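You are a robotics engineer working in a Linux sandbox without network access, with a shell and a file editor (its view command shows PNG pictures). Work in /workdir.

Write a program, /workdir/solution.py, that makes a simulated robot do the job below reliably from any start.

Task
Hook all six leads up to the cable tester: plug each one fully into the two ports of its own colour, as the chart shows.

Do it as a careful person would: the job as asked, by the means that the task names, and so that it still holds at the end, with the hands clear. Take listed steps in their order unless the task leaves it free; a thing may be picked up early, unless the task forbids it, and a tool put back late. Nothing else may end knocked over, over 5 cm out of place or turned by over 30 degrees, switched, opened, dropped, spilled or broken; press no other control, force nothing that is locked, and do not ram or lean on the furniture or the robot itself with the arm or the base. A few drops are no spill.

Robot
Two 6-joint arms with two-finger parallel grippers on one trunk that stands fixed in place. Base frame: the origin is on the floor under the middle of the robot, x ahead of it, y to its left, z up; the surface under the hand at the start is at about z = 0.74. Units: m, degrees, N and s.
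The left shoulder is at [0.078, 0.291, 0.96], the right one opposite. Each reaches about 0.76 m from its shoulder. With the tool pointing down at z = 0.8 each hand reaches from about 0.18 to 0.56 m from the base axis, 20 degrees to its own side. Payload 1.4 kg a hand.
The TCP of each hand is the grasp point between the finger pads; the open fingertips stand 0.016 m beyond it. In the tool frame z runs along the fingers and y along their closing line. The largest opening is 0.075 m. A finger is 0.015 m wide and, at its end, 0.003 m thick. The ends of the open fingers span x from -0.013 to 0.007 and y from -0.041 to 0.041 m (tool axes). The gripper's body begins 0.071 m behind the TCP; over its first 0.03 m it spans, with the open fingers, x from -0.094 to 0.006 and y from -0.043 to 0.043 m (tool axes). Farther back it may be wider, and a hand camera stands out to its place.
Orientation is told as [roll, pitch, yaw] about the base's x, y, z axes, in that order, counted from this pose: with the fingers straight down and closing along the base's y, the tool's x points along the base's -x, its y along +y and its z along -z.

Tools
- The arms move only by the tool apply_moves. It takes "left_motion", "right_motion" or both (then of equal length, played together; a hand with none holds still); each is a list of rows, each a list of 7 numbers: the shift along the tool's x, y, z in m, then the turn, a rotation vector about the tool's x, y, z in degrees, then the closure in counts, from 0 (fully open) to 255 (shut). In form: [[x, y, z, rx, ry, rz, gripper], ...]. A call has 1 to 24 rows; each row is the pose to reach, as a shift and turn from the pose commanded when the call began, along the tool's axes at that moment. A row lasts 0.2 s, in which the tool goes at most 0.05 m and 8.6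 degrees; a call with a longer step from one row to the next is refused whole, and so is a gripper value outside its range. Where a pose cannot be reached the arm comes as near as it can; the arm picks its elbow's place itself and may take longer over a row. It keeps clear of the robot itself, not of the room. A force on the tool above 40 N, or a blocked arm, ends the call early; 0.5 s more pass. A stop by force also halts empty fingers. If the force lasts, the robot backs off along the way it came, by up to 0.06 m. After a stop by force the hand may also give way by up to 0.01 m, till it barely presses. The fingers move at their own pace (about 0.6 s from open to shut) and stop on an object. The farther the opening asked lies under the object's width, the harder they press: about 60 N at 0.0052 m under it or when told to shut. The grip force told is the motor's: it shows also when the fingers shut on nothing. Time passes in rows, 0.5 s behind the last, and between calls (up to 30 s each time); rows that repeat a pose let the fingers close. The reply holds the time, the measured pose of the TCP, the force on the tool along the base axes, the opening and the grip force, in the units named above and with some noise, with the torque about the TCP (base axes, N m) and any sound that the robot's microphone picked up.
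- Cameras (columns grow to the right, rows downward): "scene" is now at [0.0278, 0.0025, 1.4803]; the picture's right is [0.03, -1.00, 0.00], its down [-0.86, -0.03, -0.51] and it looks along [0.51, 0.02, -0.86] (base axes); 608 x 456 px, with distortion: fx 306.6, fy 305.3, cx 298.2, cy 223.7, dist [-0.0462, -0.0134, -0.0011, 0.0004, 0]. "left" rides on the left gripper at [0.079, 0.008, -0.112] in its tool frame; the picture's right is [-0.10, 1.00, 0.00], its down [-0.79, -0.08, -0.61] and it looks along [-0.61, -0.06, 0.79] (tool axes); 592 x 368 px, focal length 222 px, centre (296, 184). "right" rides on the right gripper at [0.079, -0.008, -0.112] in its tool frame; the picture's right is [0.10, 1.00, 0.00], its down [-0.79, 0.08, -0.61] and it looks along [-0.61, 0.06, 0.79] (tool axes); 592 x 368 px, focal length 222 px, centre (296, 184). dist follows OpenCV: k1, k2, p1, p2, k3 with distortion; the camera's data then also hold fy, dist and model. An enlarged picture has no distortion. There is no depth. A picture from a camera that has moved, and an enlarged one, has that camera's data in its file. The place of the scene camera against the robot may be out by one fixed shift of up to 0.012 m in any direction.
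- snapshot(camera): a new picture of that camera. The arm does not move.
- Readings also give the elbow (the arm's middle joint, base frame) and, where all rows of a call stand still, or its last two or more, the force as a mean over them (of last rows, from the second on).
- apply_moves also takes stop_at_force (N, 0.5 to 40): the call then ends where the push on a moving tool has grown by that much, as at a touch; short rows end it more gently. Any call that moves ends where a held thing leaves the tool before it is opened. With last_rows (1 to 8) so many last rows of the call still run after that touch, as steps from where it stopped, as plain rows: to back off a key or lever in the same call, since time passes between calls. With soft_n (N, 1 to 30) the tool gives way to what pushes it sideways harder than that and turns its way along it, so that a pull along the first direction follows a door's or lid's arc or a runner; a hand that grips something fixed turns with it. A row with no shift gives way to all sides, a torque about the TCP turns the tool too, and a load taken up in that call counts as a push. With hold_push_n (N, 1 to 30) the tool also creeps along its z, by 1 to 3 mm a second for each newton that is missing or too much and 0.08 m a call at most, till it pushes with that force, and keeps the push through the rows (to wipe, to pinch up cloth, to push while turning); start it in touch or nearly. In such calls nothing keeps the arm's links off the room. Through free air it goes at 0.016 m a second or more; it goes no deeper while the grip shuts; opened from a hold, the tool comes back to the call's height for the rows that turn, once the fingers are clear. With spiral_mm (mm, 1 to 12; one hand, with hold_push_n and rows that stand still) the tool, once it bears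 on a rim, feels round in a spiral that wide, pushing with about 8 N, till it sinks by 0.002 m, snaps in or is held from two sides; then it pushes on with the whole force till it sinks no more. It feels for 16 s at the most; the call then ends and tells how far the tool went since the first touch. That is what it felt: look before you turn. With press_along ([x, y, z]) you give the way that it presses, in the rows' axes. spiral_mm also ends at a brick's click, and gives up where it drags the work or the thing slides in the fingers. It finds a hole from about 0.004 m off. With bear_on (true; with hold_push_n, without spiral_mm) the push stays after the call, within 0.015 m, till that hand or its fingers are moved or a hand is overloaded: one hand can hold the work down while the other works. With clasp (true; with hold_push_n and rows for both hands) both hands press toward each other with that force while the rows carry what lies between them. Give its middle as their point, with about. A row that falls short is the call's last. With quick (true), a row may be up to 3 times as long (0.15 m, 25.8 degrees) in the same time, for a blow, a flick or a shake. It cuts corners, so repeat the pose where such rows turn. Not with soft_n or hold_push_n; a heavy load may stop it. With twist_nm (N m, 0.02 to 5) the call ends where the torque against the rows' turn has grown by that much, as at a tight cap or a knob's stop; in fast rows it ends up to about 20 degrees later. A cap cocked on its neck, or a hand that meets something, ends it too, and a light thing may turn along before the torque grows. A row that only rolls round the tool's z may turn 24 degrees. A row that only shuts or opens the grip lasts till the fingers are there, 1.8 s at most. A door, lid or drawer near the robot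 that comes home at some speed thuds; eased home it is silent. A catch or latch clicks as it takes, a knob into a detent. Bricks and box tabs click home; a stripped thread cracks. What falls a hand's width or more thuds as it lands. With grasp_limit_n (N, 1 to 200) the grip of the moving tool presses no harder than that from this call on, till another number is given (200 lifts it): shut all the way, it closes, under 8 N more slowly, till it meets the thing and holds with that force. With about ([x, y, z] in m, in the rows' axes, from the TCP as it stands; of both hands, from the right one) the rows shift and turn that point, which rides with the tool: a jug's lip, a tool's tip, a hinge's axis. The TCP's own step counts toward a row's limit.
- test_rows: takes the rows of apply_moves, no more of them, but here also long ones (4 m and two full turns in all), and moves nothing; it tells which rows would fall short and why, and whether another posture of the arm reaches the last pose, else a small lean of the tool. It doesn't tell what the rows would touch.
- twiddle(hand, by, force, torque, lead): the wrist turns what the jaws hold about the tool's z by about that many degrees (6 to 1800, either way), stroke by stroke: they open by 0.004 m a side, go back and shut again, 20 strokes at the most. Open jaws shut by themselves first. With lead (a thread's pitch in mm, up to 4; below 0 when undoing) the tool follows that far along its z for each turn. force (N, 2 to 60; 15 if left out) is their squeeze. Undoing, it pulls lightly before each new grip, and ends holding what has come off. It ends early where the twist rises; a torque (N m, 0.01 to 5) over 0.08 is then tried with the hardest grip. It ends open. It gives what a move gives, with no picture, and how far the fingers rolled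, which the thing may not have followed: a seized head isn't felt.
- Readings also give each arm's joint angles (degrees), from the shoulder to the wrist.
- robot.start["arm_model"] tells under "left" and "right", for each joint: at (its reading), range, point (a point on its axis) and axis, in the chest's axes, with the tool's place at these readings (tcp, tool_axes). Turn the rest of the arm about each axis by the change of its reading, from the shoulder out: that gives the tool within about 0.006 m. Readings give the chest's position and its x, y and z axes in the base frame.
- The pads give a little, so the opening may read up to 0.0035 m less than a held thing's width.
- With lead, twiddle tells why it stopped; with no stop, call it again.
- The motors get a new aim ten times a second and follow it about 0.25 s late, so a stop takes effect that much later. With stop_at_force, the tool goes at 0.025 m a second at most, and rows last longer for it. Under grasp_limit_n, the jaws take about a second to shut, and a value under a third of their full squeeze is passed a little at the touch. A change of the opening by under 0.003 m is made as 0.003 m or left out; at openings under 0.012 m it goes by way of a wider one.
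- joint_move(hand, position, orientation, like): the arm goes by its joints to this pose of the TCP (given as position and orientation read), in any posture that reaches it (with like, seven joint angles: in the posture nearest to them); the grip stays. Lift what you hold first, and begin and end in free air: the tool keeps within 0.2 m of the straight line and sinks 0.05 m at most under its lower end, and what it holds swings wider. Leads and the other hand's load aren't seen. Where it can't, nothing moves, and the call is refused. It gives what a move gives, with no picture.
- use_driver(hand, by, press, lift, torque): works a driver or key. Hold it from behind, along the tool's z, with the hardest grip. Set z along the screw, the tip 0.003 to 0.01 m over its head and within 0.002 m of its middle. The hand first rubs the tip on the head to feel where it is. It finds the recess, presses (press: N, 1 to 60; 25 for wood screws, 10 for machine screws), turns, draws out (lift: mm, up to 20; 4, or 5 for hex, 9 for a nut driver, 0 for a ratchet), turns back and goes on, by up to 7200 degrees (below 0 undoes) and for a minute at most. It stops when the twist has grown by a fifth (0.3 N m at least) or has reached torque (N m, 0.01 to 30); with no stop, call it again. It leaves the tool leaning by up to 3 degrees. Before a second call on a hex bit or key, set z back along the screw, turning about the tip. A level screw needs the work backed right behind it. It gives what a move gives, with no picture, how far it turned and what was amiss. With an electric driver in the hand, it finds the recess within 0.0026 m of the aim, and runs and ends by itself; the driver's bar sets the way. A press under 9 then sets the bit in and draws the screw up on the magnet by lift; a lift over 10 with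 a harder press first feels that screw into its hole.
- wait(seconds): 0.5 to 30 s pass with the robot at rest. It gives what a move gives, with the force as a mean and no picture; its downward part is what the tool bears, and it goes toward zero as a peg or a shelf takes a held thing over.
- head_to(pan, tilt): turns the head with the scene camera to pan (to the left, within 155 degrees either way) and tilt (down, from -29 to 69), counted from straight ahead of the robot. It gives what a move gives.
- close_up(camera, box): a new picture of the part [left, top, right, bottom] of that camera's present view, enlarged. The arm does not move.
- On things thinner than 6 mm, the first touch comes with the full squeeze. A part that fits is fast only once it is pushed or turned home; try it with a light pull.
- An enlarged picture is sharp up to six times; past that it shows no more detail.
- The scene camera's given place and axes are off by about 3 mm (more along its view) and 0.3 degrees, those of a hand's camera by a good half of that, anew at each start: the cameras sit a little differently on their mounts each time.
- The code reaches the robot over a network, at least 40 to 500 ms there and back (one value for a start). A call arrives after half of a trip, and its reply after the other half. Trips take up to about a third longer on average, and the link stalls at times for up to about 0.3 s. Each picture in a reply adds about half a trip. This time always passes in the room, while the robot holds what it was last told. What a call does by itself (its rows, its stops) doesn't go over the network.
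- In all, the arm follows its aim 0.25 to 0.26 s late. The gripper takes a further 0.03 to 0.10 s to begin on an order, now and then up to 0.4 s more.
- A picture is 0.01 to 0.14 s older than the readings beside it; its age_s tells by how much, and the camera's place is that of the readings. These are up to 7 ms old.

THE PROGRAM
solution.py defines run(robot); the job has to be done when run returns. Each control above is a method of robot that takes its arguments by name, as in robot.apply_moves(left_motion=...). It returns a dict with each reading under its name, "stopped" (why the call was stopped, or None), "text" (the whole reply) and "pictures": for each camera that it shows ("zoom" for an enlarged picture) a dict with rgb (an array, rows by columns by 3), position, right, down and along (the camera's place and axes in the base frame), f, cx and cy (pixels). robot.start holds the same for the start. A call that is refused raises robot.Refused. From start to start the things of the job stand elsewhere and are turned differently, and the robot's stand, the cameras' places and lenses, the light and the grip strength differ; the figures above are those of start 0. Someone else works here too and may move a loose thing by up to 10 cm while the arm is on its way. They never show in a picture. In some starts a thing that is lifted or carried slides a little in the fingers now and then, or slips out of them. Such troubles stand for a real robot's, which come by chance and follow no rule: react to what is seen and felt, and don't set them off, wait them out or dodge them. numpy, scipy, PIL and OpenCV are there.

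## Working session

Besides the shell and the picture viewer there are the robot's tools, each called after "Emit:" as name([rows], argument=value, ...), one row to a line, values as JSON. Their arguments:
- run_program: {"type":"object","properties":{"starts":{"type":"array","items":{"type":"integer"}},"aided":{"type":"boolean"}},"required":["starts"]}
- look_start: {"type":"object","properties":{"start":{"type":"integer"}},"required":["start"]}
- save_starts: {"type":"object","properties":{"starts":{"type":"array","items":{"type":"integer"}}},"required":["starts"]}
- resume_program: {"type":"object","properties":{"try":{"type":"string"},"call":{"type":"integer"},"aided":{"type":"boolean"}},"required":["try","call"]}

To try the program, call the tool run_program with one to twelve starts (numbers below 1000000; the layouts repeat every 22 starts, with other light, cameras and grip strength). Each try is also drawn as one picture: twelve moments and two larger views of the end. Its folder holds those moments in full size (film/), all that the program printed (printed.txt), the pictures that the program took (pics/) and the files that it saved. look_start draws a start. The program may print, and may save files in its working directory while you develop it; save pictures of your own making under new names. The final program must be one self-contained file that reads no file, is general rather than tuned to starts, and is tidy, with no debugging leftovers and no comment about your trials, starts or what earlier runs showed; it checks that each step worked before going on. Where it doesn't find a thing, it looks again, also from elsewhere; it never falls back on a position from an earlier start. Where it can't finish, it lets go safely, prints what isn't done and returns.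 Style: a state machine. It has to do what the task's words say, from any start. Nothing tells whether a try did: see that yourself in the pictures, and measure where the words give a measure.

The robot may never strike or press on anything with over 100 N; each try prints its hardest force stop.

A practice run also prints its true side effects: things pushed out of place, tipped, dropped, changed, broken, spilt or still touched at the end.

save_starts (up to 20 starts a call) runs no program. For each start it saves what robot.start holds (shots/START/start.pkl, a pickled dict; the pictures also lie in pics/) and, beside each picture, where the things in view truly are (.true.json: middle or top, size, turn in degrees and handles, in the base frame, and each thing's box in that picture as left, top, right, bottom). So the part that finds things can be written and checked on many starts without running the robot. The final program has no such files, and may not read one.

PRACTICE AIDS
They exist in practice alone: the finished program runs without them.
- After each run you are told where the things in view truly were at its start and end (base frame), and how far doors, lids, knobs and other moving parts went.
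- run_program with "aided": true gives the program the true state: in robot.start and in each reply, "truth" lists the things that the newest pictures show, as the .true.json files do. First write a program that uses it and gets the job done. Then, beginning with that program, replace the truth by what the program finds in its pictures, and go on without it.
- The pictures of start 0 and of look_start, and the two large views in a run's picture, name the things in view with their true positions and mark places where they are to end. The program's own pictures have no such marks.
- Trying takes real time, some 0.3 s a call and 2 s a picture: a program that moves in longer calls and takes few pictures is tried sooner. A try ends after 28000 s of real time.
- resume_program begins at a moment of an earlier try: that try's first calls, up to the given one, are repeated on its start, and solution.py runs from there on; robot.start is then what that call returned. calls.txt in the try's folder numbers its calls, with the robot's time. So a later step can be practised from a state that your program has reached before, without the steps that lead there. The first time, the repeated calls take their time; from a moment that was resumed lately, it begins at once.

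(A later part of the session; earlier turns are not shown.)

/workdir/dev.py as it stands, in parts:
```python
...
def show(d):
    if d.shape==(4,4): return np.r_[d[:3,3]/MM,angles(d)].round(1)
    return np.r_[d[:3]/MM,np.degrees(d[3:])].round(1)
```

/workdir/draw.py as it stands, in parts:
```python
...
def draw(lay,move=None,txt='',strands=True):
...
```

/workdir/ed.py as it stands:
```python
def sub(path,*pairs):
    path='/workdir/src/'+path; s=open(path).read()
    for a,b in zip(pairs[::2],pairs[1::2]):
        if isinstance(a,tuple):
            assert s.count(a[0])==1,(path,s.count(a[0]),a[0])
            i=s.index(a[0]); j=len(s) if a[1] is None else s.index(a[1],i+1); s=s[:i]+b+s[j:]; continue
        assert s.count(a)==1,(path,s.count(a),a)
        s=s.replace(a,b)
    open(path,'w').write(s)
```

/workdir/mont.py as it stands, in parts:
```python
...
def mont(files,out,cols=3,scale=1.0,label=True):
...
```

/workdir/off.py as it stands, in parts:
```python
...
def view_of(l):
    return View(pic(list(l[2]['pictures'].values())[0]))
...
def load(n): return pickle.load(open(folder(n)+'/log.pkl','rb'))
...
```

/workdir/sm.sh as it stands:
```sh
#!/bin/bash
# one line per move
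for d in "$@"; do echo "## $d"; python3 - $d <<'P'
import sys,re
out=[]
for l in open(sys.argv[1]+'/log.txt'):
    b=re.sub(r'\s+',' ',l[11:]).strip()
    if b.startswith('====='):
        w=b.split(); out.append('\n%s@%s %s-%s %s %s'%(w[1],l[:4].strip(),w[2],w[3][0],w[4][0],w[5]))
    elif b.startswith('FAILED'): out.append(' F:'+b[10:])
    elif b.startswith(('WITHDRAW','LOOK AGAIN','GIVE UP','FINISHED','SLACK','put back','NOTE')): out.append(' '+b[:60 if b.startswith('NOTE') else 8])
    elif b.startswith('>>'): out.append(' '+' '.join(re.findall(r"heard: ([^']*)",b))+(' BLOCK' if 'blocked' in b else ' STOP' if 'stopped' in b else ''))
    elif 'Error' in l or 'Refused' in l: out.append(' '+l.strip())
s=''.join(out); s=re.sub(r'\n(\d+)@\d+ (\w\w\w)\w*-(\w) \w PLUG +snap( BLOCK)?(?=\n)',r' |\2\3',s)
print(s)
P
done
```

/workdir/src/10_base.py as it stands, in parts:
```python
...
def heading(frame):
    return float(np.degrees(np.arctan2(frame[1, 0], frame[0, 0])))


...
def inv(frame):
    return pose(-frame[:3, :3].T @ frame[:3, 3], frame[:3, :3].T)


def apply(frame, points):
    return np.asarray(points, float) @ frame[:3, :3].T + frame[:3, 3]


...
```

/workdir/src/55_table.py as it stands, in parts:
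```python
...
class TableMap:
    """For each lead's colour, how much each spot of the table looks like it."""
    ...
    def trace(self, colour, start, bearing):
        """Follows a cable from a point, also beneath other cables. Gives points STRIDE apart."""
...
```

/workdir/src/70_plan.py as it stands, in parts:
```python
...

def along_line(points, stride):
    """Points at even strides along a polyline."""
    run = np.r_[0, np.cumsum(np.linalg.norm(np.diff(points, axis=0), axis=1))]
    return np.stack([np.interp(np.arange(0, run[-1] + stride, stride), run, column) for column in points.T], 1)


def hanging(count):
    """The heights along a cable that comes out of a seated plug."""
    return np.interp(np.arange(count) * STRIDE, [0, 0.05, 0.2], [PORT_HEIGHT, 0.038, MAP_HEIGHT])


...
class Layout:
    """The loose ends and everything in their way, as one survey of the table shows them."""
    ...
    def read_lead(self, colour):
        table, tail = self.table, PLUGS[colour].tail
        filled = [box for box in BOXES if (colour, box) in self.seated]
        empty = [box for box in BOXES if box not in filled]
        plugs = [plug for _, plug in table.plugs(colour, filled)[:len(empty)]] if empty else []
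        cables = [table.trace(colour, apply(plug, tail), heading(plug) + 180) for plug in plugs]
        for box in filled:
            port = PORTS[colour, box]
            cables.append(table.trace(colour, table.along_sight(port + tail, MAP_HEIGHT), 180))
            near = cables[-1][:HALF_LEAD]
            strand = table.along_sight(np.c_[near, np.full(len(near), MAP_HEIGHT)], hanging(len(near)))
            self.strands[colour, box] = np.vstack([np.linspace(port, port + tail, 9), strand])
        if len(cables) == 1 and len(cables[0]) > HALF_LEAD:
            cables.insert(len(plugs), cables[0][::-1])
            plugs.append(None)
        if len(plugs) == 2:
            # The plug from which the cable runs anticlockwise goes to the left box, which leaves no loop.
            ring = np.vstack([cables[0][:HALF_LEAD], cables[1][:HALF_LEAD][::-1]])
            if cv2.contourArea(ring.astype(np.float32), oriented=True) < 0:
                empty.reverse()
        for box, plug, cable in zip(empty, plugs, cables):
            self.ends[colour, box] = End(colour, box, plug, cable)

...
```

```bash
cd /workdir && cat src/80_job.py
```

```text
# --------------------------------------------------------------------------
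# The job, as a state machine: each state does one step, checks it and
# returns the next state.
# --------------------------------------------------------------------------

HEAD_POSES = ((0, 58), (14, 54), (-14, 54), (0, 45), (30, 50), (-30, 50))
SAFE_HEIGHT = 0.07          # a pinch this high clears the seated plugs and their cables
HOVER = 0.025
GAP, HIGH = 4 * MM, 0.7 * MM    # the pin's tip is lined up this far before and over the port's middle
BACKDROPS = {"white": "green", "black": "yellow"}
TABLE_SEARCH = pose_grid([span(0.015, 0.003), span(0.011, 0.0012), 0], [0, 0, span(16, 4)])
HAND_SEARCH = pose_grid([span(0.01, 0.002), 0, span(0.005, 0.001)], [0, span(21, 3), 0])
MOVE_LIMIT, FAILURE_LIMIT = 26, 9


class Job:
    def __init__(self, robot):
        self.link = Link(robot)
        self.head = Head(self.link)
        self.arms = [Arm(self.link, side) for side in ("left", "right")]
        self.seated = set()
        self.failures = dict.fromkeys(PORTS, 0)
        self.moves_made = self.fruitless_looks = self.entries = 0
        self.layout = self.move = self.arm = self.end = None
        self.held = None            # the plug's pose in the pinch's frame
        self.bias = np.zeros(3)     # what the hand has to aim off to arrive
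        self.depth = 0.0            # how far the pin is in its port

    def run(self):
        state = self.set_up
        while state:
            state = state()

    # -- Getting ready

    def set_up(self):
        for arm in self.arms:
            arm.park()
        if not any(self.head.find_tester(*aim) for aim in HEAD_POSES):
            return self.give_up
        return self.survey if all(self.calibrate(arm) for arm in self.arms) else self.give_up

    def calibrate(self, arm):
        """Finds the camera's place on the hand, then the hand's true pose from two looks at the ports."""
        arm.base, out = self.head.base, arm.outward
        for y in (0.42, 0.36, 0.24, 0.12):
            arm.move(pose([-0.2, y * out, 0.12], euler(pitch=35)), pace=0.04)
            if arm.find_mount():
                break
        good_looks = 0
        for x, y, z, pitch, yaw in ((-0.15, 0.25, 0.1, 10, -10), (-0.1, 0.12, 0.07, 0, 0),
                                    (-0.12, 0.18, 0.08, 5, 0), (-0.1, 0.22, 0.07, 0, 0)):
            arm.move(pose([x, y * out, z], euler(0, pitch, yaw * out)))
            good_looks += arm.look() is not None
            if good_looks == 2:
                break
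        arm.move(at_height(arm.pinch, 0.15))
        arm.park()
        return good_looks == 2

    # -- Choosing

    def survey(self):
        self.layout = Layout(self.head.survey(wide=self.fruitless_looks > 0), set(self.seated))
        tag(seated=self.seated, failures=self.failures, errors=[a.errors.copy() for a in self.arms])
        if len(self.seated) == len(PORTS):
            return self.finish
        return self.plan if self.moves_made < MOVE_LIMIT else self.give_up

    def plan(self):
        self.move = Planner(self.layout, self.arms, self.failures).best_move()
        if self.move is None:
            return self.look_again
        self.arm, self.end = self.move.arm, self.move.end
        tag(move=(self.end.name, self.arm.side, self.move.grasp, self.move.spot, self.move.by_cable))
        log("=====", self.moves_made, *self.end.name, self.arm.side, "TUG" if self.move.by_cable else "PLUG" if self.move.spot is None else "SHIFT", show(self.move.grasp)[[0, 1, 5]], "" if self.move.spot is None else show(self.move.spot)[[0, 1, 5]])
        self.moves_made += 1
        self.fruitless_looks = self.entries = 0
        return self.approach if self.failures[self.end.name] < FAILURE_LIMIT else self.give_up

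    def look_again(self):
        log("LOOK AGAIN")
        while self.fruitless_looks < 3:
            self.fruitless_looks += 1
            if self.head.find_tester(*HEAD_POSES[self.fruitless_looks % 3]):
                return self.survey
        return self.give_up

    def failed(self, state):
        self.failures[self.end.name] += 1
        log("FAILED in", __import__("sys")._getframe(1).f_code.co_name)
        return state

    # -- Taking hold

    def approach(self):
        arm, grasp = self.arm, self.move.grasp
        arm.opening = GRASP_ROOM if self.move.by_cable else self.end.opening
        if not arm.move(at_height(grasp, 0.14), at_height(grasp, SAFE_HEIGHT), pace=0.04):
            return self.failed(self.clear)
        arm.look()
        if not arm.move(at_height(grasp, HOVER), pace=0.02):
            return self.failed(self.clear)
        arm.look()
        return self.take_cable if self.move.by_cable else self.take_plug

    def take_plug(self):
        arm, end = self.arm, self.end
        view = arm.zoom(apply(inv(arm.pinch) @ end.plug, end.kind.middle), 3.5)
        plug, share = Silhouette(end.colour).fit(view, inv(arm.camera), end.plug, TABLE_SEARCH,
                                                 spread([6, 6, 1.5], [1, 2, 10]))
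        log("  sight", show(offset(end.plug, plug)), share)
        if share < 0.45:
            return self.failed(self.clear)
        grasp = at_height(grasp_of(plug), apply(plug, [-GRASP_BACK, 0, 0])[2] - end.kind.height / 2 + GRASP_HEIGHT)
        arm.move(at_height(grasp, 0.018), grasp, pace=0.008)
        arm.grip(0)
        held = inv(arm.pinch) @ plug
        self.held = pose([held[0, 3], 0, held[2, 3]], euler(pitch=angles(held)[1]))
        log("  shut", show(offset(grasp, arm.pinch)), arm.reading("gripper_width") / MM - end.kind.width / MM)
        if not self.holding():
            return self.failed(self.let_go)
        return self.carry if self.move.spot is None else self.lay_down

    def holding(self):
        return -3.5 * MM < self.arm.reading("gripper_width") - self.end.kind.width < 0.5 * MM

    def take_cable(self):
        arm = self.arm
        arm.move(at_height(self.move.grasp, -MM), pace=0.008)
        arm.grip(0)
        log("  cable", show(offset(self.move.grasp, arm.pinch)), arm.reading("gripper_width") / MM)
        arm.zoom([0, 0, 0.005], 2.5)  # DEV
        if not 0.5 * MM < arm.reading("gripper_width") < 8 * MM:
            return self.failed(self.let_go)
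        arm.move(at_height(self.move.grasp, 5 * MM), at_height(self.move.spot, 5 * MM), pace=0.012)
        self.failures[self.end.name] += 1
        return self.let_go

    # -- Carrying

    def bring_to(self, target):
        """Lifts the held plug over the other leads, the higher the longer its way, and down to a pose."""
        start = self.arm.pinch
        back = start @ pose([-0.012, 0, 0])
        way = offset(back, target)
        height = SAFE_HEIGHT + 0.2 * np.linalg.norm((target - back)[:2, 3])
        over = [at_height(nudged(back, way * share), height) for share in (0.2, 0.7)]
        return self.arm.move(at_height(back, start[2, 3] + 0.01), at_height(back, SAFE_HEIGHT), *over,
                             at_height(target, SAFE_HEIGHT), target, pace=0.025)

    def lay_down(self):
        arrived = self.bring_to(at_height(self.move.spot, GRASP_HEIGHT + MM))
        return self.let_go if arrived and self.holding() else self.failed(self.let_go)

    def put_back(self):
        """Lays the plug down near its port, to be taken anew."""
        move = Planner(self.layout, self.arms, self.failures).shift(self.end, [self.arm], self.arm.pinch[:2, 3])
        self.move.spot = self.move.grasp if move is None else move.spot
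        log("  put back", show(self.move.spot))
        return self.lay_down

    def pinch_for(self, depth, high=0.0):
        """The pinch's pose at which the pin is this deep in its port."""
        return pose(self.end.port + [depth - self.end.kind.pin, 0, high]) @ inv(self.held)

    def gauging_pose(self):
        """A pose in which the held plug stands out well from what the camera sees behind it."""
        if self.end.colour not in BACKDROPS:
            return self.pinch_for(-0.015)
        sight = self.held[:3, 3] + 0.3 * self.end.kind.height * UP - self.arm.mount[:3, 3]
        band = PORTS[BACKDROPS[self.end.colour], self.end.box] + 0.018 * UP
        return pose(band - sight * (1 + 0.045 / sight[0]) - self.arm.mount[:3, 3])

    def carry(self):
        arrived = self.bring_to(self.gauging_pose())
        if not self.holding():
            return self.failed(self.let_go)
        return self.gauge if arrived else self.failed(self.put_back)

    # -- Plugging in

    def gauge(self):
        """Measures how the plug sits in the fingers, and whether it can go home like that."""
        arm = self.arm
        arm.look()
        view = arm.zoom(apply(self.held, self.end.kind.middle), 5)
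        held, share = Silhouette(self.end.colour).fit(view, inv(arm.mount), self.held, HAND_SEARCH,
                                                      spread([3, 0.5, 3], [1, 8, 1]))
        log("  gauge", show(held), "change", show(offset(self.held, held))[[0, 2, 4]], share)
        if share < 0.35:
            return self.failed(self.put_back)
        self.held = held
        home = self.pinch_for(self.end.kind.pin)
        log("  clearance", self.layout.clearance(home, self.end.kind.width) / MM)
        if self.layout.clearance(home, self.end.kind.width) < 3 * MM or not arm.reaches(home):
            return self.failed(self.put_back)
        return self.line_up

    def tip(self, pinch):
        """Where the pin's tip is, from the middle of its port."""
        return apply(pinch @ self.held, [self.end.kind.pin, 0, 0]) - self.end.port

    def line_up(self):
        arm = self.arm
        self.bias = np.zeros(3)
        before = self.pinch_for(-0.015)
        way_in = [at_height(before, arm.pinch[2, 3]), before] if self.end.colour in BACKDROPS else []
        for attempt in range(6):
            arm.move(*way_in, shifted(self.pinch_for(-GAP, HIGH), self.bias), pace=0.012 if way_in else 0.006)
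            way_in = []
            seen = arm.look() is not None
            miss = self.tip(arm.pinch) - [-GAP, 0, HIGH]
            log("    miss", miss / MM)
            if not self.holding():
                return self.failed(self.let_go)
            if seen and np.linalg.norm(miss[1:]) < (1.2 + 0.15 * attempt) * MM:
                return self.feed
            self.bias -= 0.6 * miss * (attempt > 0)
        return self.withdraw

    def press(self, steps):
        """Goes through depths and forces along the pin, then looks where its tip has got to."""
        axis, front = self.held[:3, 0], self.held[:3, 3]
        targets = [shifted(self.pinch_for(depth, HIGH * (depth < 2 * MM)), self.bias) for depth, _ in steps]
        self.arm.follow(targets, [force * np.r_[axis, np.cross(front, axis)] for _, force in steps])
        seen = self.arm.look(learn=False)
        tip = self.tip(self.arm.pinch if seen is None else seen)
        log("    press to %.1f f %.0f" % (steps[-1][0] / MM, max(f for _, f in steps)), "tip", tip / MM, self.arm.reading("force"))
        self.depth = tip[0]
        return np.linalg.norm(tip[1:])

    def feed(self):
        """Eases the pin in by short steps, pressing harder only while it is on the port's axis."""
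        self.link.sounds = ""
        force, goal = 3.0, max(self.end.kind.pin - 7 * MM, 3 * MM)
        aside = self.press([(-1.5 * MM, 0), (0, 0), (1.5 * MM, 0), (3 * MM, 0.5), (4 * MM, 1.5), (4 * MM, force)])
        for _ in range(12):
            if "snap" in self.link.sounds or self.depth > goal and aside < 3.5 * MM:
                return self.press_home
            if aside > (2.2 * MM if self.depth < 1.5 * MM else 3.5 * MM) or force > 14:
                break
            before = self.depth
            ahead = min(before + 5 * MM, self.end.kind.pin)
            aside = self.press([((before + ahead) / 2, force), (ahead, force + 2), (ahead, force + 2)])
            force += 3.5 * (self.depth < before + 2.5 * MM)
        return self.withdraw

    def press_home(self):
        """Pushes harder each time till the plug snaps in. The wrist is relieved within each call."""
        home = self.end.kind.pin
        for top in (20, 28, 34, 34):
            if "snap" in self.link.sounds:
                break
            self.press([(home - MM, force) for force in np.linspace(8, top, 4)]
                       + [(home, top * share) for share in (1, 1, 0.66, 0.33, 0.05)])
        self.arm.zoom([0, 0, 0.005], 4)  # DEV
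        if "snap" not in self.link.sounds:
            return self.withdraw
        self.seated.add(self.end.name)
        return self.let_go

    def withdraw(self):
        """Draws the pin out again, for another try or to lay the plug down."""
        log("WITHDRAW")
        self.arm.zoom([0, 0, 0.005], 4)  # DEV
        for force in (4, 8, 12, 12, 14, 14, 24, 14, 14):
            if self.depth < 1.5 * MM:
                break
            self.press([(self.depth - 2 * MM, -force / 2), (self.depth - 5 * MM, -force),
                        (self.depth - 6 * MM, -force), (self.depth - 6 * MM, -2)])
        self.arm.move(self.pinch_for(-0.015), pace=0.008)
        self.arm.take_up_slack()
        self.depth = 0.0
        self.entries += 1
        if not self.holding():
            return self.failed(self.let_go)
        if self.entries >= 4:
            return self.failed(self.put_back)
        target = self.gauging_pose()
        self.arm.move(at_height(self.arm.pinch, target[2, 3]), target)
        return self.gauge

    # -- Leaving

    def let_go(self):
        arm = self.arm
        arm.move(arm.pinch)
        arm.grip(max(arm.reading("gripper_width") + 9 * MM, 14 * MM))
        return self.clear

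    def clear(self):
        arm = self.arm
        start = arm.pinch
        arm.move(at_height(start @ pose([-4 * MM, 0, 0]), start[2, 3] + 0.05),
                 at_height(shifted(start, [-0.03, 0, 0]), 0.17), pace=0.025)
        arm.park()
        return self.survey

    def finish(self):
        log("FINISHED")
        self.head.find_tester(0, 58)  # DEV
        return None

    def give_up(self):
        log("GIVE UP")
        self.head.find_tester(0, 58)  # DEV
        missing = [f"{colour} {box}" for colour, box in PORTS if (colour, box) not in self.seated]
        print("Not plugged in:", ", ".join(missing))
        return None


def run(robot):
    Job(robot).run()
```

```bash
cd /workdir && cat rev.py draw.py t10.py off.py; ls runs shots 2>/dev/null | head -80; ./sm.sh runs/013_*
```

```text
# usage: rev.py run cols scale [first last | list]
from draw import *
def layouts(L):
    for i,l in enumerate(L):
        if 'to_camera' in l[3]: yield i,l[3]
def build(L,i):
    t=L[i][3]; return Layout(TableMap([view_of(l) for l in L[i+1-t['views']:i+1]],t['to_camera'],t.get('base',L[6][3].get('base'))),t['seated'])
def parse(args): return [i for a in args for i in (range(int(a.split('-')[0]),int(a.split('-')[1])+1) if '-' in a else [int(a)])]
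if __name__=='__main__':
    L=load(sys.argv[1]); ims=[]; want=parse(sys.argv[4:]); import os
    for k,(i,t) in enumerate(layouts(L)):
        if want and k not in want: continue
        ims.append(draw(build(L,i),t.get('move'),'%d'%k,strands=bool(os.environ.get('S'))))
    mont.mont(ims,'v/a.png',int(sys.argv[2]),float(sys.argv[3]))
from off import *
COL=dict(zip(COLOURS,[(0,0,255),(255,80,0),(255,0,255),(0,255,255),(0,255,0),(255,255,255)]))
def poly(im,p,c,closed=False,w=1): cv2.polylines(im,[(map_cells(p)*16).astype(np.int32)],closed,c,w,cv2.LINE_AA,4)
def draw(lay,move=None,txt='',strands=True):
    M=lay.table; im=np.clip(M.rgb[:,:,::-1]*1.25,0,255).astype(np.uint8).copy()
    for n,p in PORTS.items(): cv2.circle(im,tuple(map_cells(p+[.012,0,0]).astype(int)),6,COL[n[0]] if n[0]!='black' else (0,0,0),-1 if n in lay.seated else 1)
    if strands:
        for n,pts in lay.strands.items():
            for p in map_cells(pts)[::2]: cv2.circle(im,tuple(p.astype(int)),1,(255,0,255) if n in lay.seated else (255,255,0),-1)
    for n,e in lay.ends.items():
        cv2.putText(im,n[1][0],tuple(map_cells(e.place+[.035,.005]).astype(int)),0,.5,COL[n[0]],1)
    if move:
        for G,c in ((move[2],(0,0,255)),(move[3],(0,160,0))):
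            if G is not None: poly(im,apply(G,[[0,.015,0],[0,-.015,0],[0,0,0],[.015,0,0]]),c,w=2)
        txt+=' %s %s %s'%(move[0][0],move[0][1][0],move[1])
    cv2.putText(im,txt,(110,55),0,.7,(0,0,0),2)
    return im[30:345,90:-90]
def arms_of(L,base):
    st=dict(L[0][2]); st['pictures']={c:pic(p) for c,p in st['pictures'].items()}
    class R: start=st
    link=Link(R); arms=[Arm(link,s) for s in ('left','right')]
    for a in arms: a.base=base
    return arms
from draw import *
ims=[]
for s in (0,3,5,7,8,10):
    L=load(f'9_{s}'); base=L[7][3]['base']; views=[view_of(l) for l in L[7:10]]
    t=time.time(); lay=Layout(TableMap(views,inv(base@views[0].read)),set()); t1=time.time()
    P=Planner(lay,arms_of(L,base),dict.fromkeys(PORTS,0)); m=P.best_move(); t2=time.time()
    m=P.move_for(lay.ends['yellow','RETURN']) if s in (0,10) else P.tug(lay.ends['red','SEND']) if s in (3,8) else P.move_for(lay.ends['white','RETURN'])
    print(s,t1-t,t2-t1,time.time()-t2)
    ims.append(draw(lay,(m.end.name,m.arm.side,m.grasp,m.spot),str(s)))
mont.mont(ims,'v/a.png',2,1)
import glob,pickle,sys,time
for _f in sorted(glob.glob('/workdir/src/*.py')): exec(compile(open(_f).read(),_f,'exec'))
import mont
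np.set_printoptions(precision=2,suppress=True,linewidth=220)
def log(*a): print(*a)
def tag(**k): pass
def pic(p):
    if p['rgb'].ndim<3: p=dict(p,rgb=cv2.imdecode(p['rgb'],1)[:,:,::-1])
    return p
def view_of(l):
    return View(pic(list(l[2]['pictures'].values())[0]))
def folder(n):
    n=str(n).split('_'); return glob.glob('/workdir/runs/%03d_%s'%(int(n[0]),'start'+n[1] if n[1:] else '*'))[0]
def load(n): return pickle.load(open(folder(n)+'/log.pkl','rb'))
def show(d):
    if d.shape==(4,4): return np.r_[d[:3,3]/MM,angles(d)].round(1)
    return np.r_[d[:3]/MM,np.degrees(d[3:])].round(1)
def bgr(v,gamma=1): return np.ascontiguousarray((255*(v.rgb/255)**gamma).astype(np.uint8)[:,:,::-1])
runs:
002_start0
003_start0
004_start0
005_start0
006_start0
007_start0
008_start0
009_start0
009_start1
009_start10
009_start2
009_start3
009_start4
009_start5
009_start6
009_start7
009_start8
009_start9
010_start0
011_start0
012_start3
012_start6
013_start0
013_start1
013_start2
013_start3
014_start1

shots:
0
1
10
2
3
4
5
6
7
8
9
## runs/013_start0
 |whiS |redR |bluS |greR |bluR |greS |redS
7@241 white-R l TUG |whiR
9@295 black-S l TUG
10@310 yellow-R l TUG
11@325 black-S l TUG
12@340 yellow-R l SHIFT |yelS
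14@385 yellow-R l SHIFT |yelR
16@435 black-S l TUG F:take_cable |blaR
18@477 black-S l TUG 
19@492 black-S r TUG
20@507 black-S r TUG    F:take_cable
21@521 black-S r TUG    F:take_cable
22@535 black-S r TUG    F:take_cable
23@549 black-S r TUG 
24@564 black-S r TUG GIVE UP
## runs/013_start1
 |whiS |bluS |greR |greS |whiR
5@185 red-S r SHIFT |redR |redS |bluR
9@295 black-S r SHIFT  thud
10@310 yellow-R l SHIFT  thud |yelS
12@355 yellow-R r PLUG WITHDRAW snap
13@403 black-S r SHIFT  thud
14@418 black-R r PLUG   F:take_plug
15@429 black-R l TUG     F:take_cable  
16@444 black-R l TUG    F:take_cable  
17@460 black-R r PLUG   F:take_plug 
18@471 black-R r PLUG   F:take_plug 
19@482 black-S r SHIFT   F:take_plug 
20@493 black-R l TUG     F:take_cable   
21@508 black-R r PLUG   F:take_plug
22@519 black-R r PLUG   F:take_plug |blaS
24@558 black-R l TUG    F:take_cable
25@573 black-R r PLUG GIVE UP
## runs/013_start2

0@25 white-S r PLUG WITHDRAW snap |bluS |greR
3@159 white-R r PLUG WITHDRAW snap
4@224 green-S r PLUG  STOP snap
5@256 red-S r SHIFT
6@271 red-R r PLUG WITHDRAW snap
7@312 red-S l PLUG   STOP F:take_plug |bluR |redS
10@387 yellow-R l SHIFT  thud |yelS |yelR
13@460 black-S r SHIFT  |blaR
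15@503 black-S r PLUG snap FINISHED
## runs/013_start3
 |whiS |greR |greS
3@124 red-S r SHIFT |redR |bluS |bluR
7@229 white-R r PLUG WITHDRAW snap
8@294 red-S r TUG F:take_cable
9@308 yellow-R l TUG
10@323 black-S r SHIFT |blaR
12@368 black-S r SHIFT
13@383 black-S r SHIFT |blaS
15@430 red-S r TUG  STOP
16@445 yellow-R l TUG
17@460 red-S l TUG F:take_cable
18@474 yellow-R l TUG
19@489 red-S l TUG
20@504 yellow-R r TUG F:take_cable
21@518 red-S l TUG
22@533 yellow-R l TUG F:take_cable |yelS
24@576 red-S l TUG
25@591 yellow-R r TUG GIVE UP
```

View /workdir/start0/pics/000_scene.png

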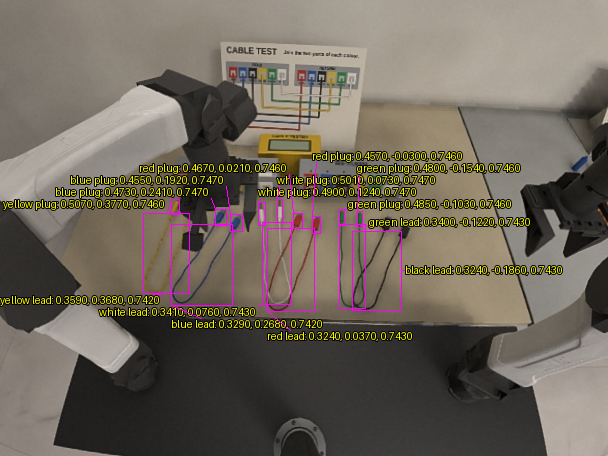

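```bash
cd /workdir && python3 - <<'E'
from ed import sub
sub('70_plan.py',
('def along_line(points, stride):','def hanging(count):'),'',
'''        plugs = [plug for _, plug in table.plugs(colour, filled)[:len(empty)]] if empty else []
        cables = [table.trace(colour, apply(plug, tail), heading(plug) + 180) for plug in plugs]
''','''        found = table.plugs(colour, filled)[:len(empty)] if empty else []
        plugs, cables = [plug for plug, _ in found], [cable for _, cable in found]
''')
E
python3 rev.py 13_0 2 1 0 4 7 9 12 16
```

```text
(no output)
```

View /workdir/v/a.png

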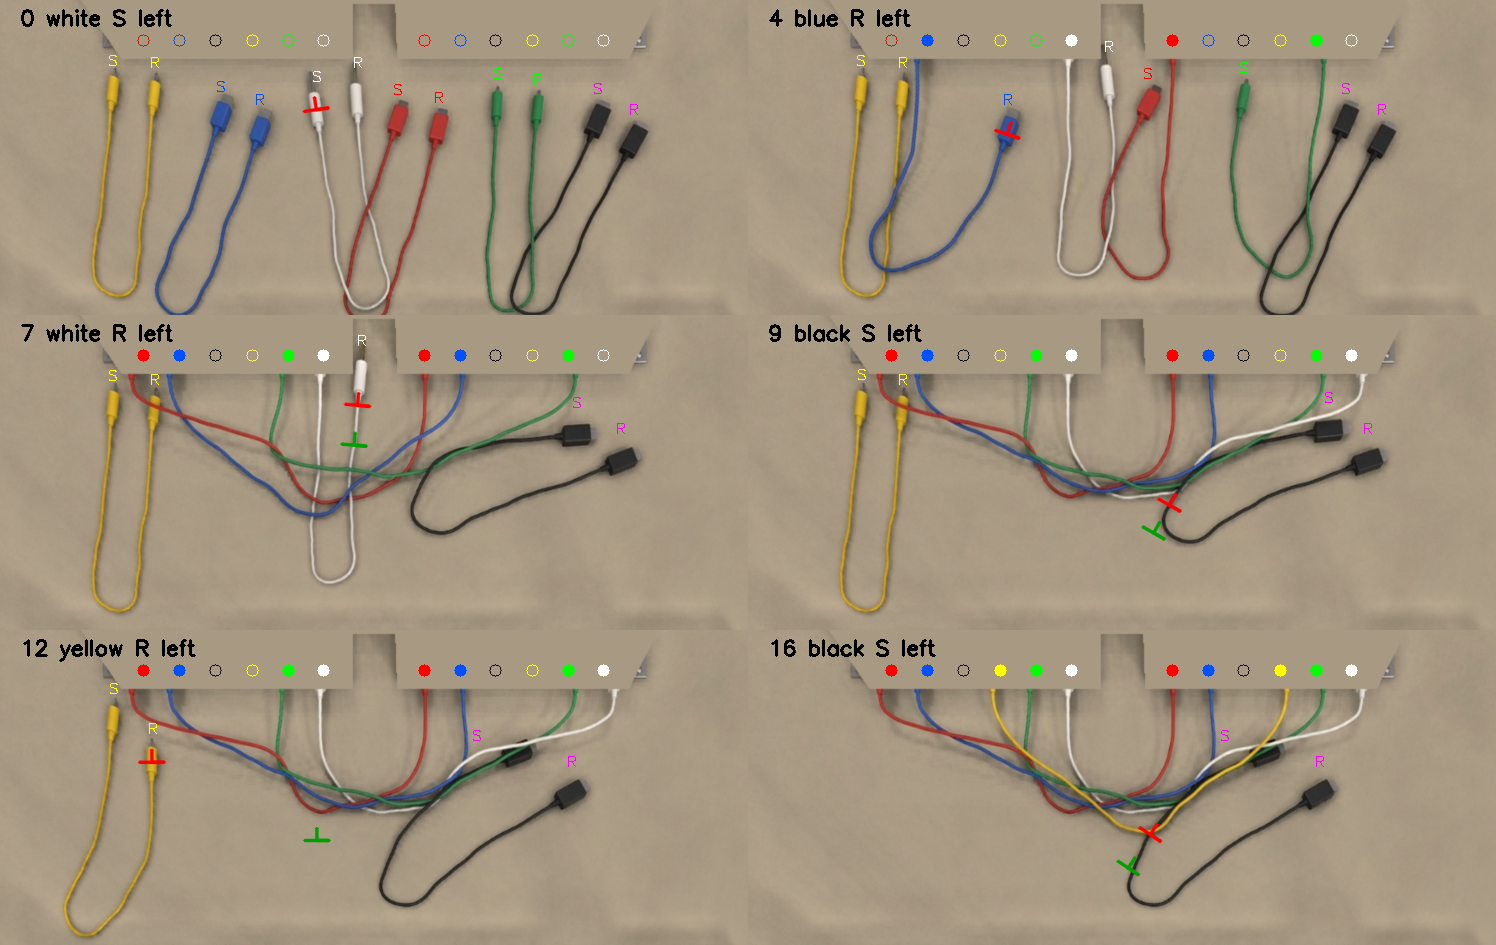

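```bash
cd /workdir && cat > t16.py <<'E'
from draw import *
ims=[]
for s in range(11):
    L=load(f'9_{s}'); base=L[7][3]['base']; views=[view_of(l) for l in L[7:10]]
    t=time.time(); lay=Layout(TableMap(views,inv(base@views[0].read),base),set()); t1=time.time()
    print(s,round(t1-t,1),show(base),lay.table.scores)
    im=draw(lay,None,str(s),strands=False)
    ims.append(im)
mont.mont(ims,'v/a.png',3,.75)
E
python3 t16.py
```

```text
0 1.1 [-556.8  -48.1 -748.    -0.    -0.3   -0.1] {'red': [1.21, 1.16], 'blue': [1.16, 1.15], 'black': [1.2, 1.15], 'yellow': [1.19, 1.19], 'green': [1.17, 1.14], 'white': [1.02, 0.97]}
1 1.3 [-505.4   -4.9 -748.7   -0.3   -0.1   -0.3] {'red': [1.11, 1.1], 'blue': [1.18, 1.15], 'black': [1.19, 1.14], 'yellow': [1.21, 1.2], 'green': [1.17, 1.16], 'white': [0.97, 0.96]}
2 1.0 [-495.7  156.  -754.4    0.3   -0.4    0.2] {'red': [1.12, 1.12], 'blue': [1.26, 1.25], 'black': [1.13, 1.11], 'yellow': [1.21, 1.19], 'green': [1.19, 1.19], 'white': [1.02, 0.98]}
3 1.1 [-558.6    0.6 -756.2    0.1   -0.     0. ] {'red': [1.24, 1.18], 'blue': [1.12, 1.12], 'black': [1.09, 1.08], 'yellow': [1.19, 1.19], 'green': [1.16, 1.16], 'white': [0.99, 0.98]}
4 1.0 [-549.8  104.5 -753.1    0.2   -0.4   -0.2] {'red': [1.06, 1.06], 'blue': [1.18, 1.12], 'black': [1.12, 1.12], 'yellow': [1.21, 1.21], 'green': [1.16, 1.15], 'white': [0.89, 0.88]}
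5 1.0 [-548.3    2.2 -752.     0.1   -0.3    0.2] {'red': [1.19, 1.12], 'blue': [1.26, 1.18], 'black': [1.11, 1.1], 'yellow': [1.19, 1.18], 'green': [1.16, 1.16], 'white': [1.09, 1.03]}
6 1.1 [-560.6  -12.5 -753.2   -0.4   -0.     0.1] {'red': [1.25, 1.24], 'blue': [1.14, 1.13], 'black': [1.17, 1.16], 'yellow': [1.22, 1.2], 'green': [1.18, 1.18], 'white': [1.02, 1.01]}
7 1.2 [-556.7  -45.2 -756.4    0.1   -0.2    0.2] {'red': [1.23, 1.22], 'blue': [1.09, 1.08], 'black': [1.1, 1.06], 'yellow': [1.22, 1.21], 'green': [1.15, 1.15], 'white': [0.94, 0.93]}
8 1.2 [-547.1  102.4 -752.4    0.1   -0.3   -0.1] {'red': [1.2, 1.15], 'blue': [1.1, 1.03], 'black': [1.1, 1.08], 'yellow': [1.2, 1.19], 'green': [1.19, 1.18], 'white': [1.0, 1.0]}
9 1.1 [-556.8   -3.3 -749.4   -0.    -0.2   -0.2] {'red': [1.25, 1.22], 'blue': [1.17, 1.17], 'black': [1.08, 1.06], 'yellow': [1.18, 1.17], 'green': [1.17, 1.16], 'white': [1.01, 0.98]}
10 1.2 [-548.6  146.5 -754.8   -0.1   -0.4   -0.1] {'red': [1.12, 1.11], 'blue': [1.25, 1.22], 'black': [1.08, 1.04], 'yellow': [1.19, 1.16], 'green': [1.21, 1.2, 0.7], 'white': [1.0, 0.99]}
```

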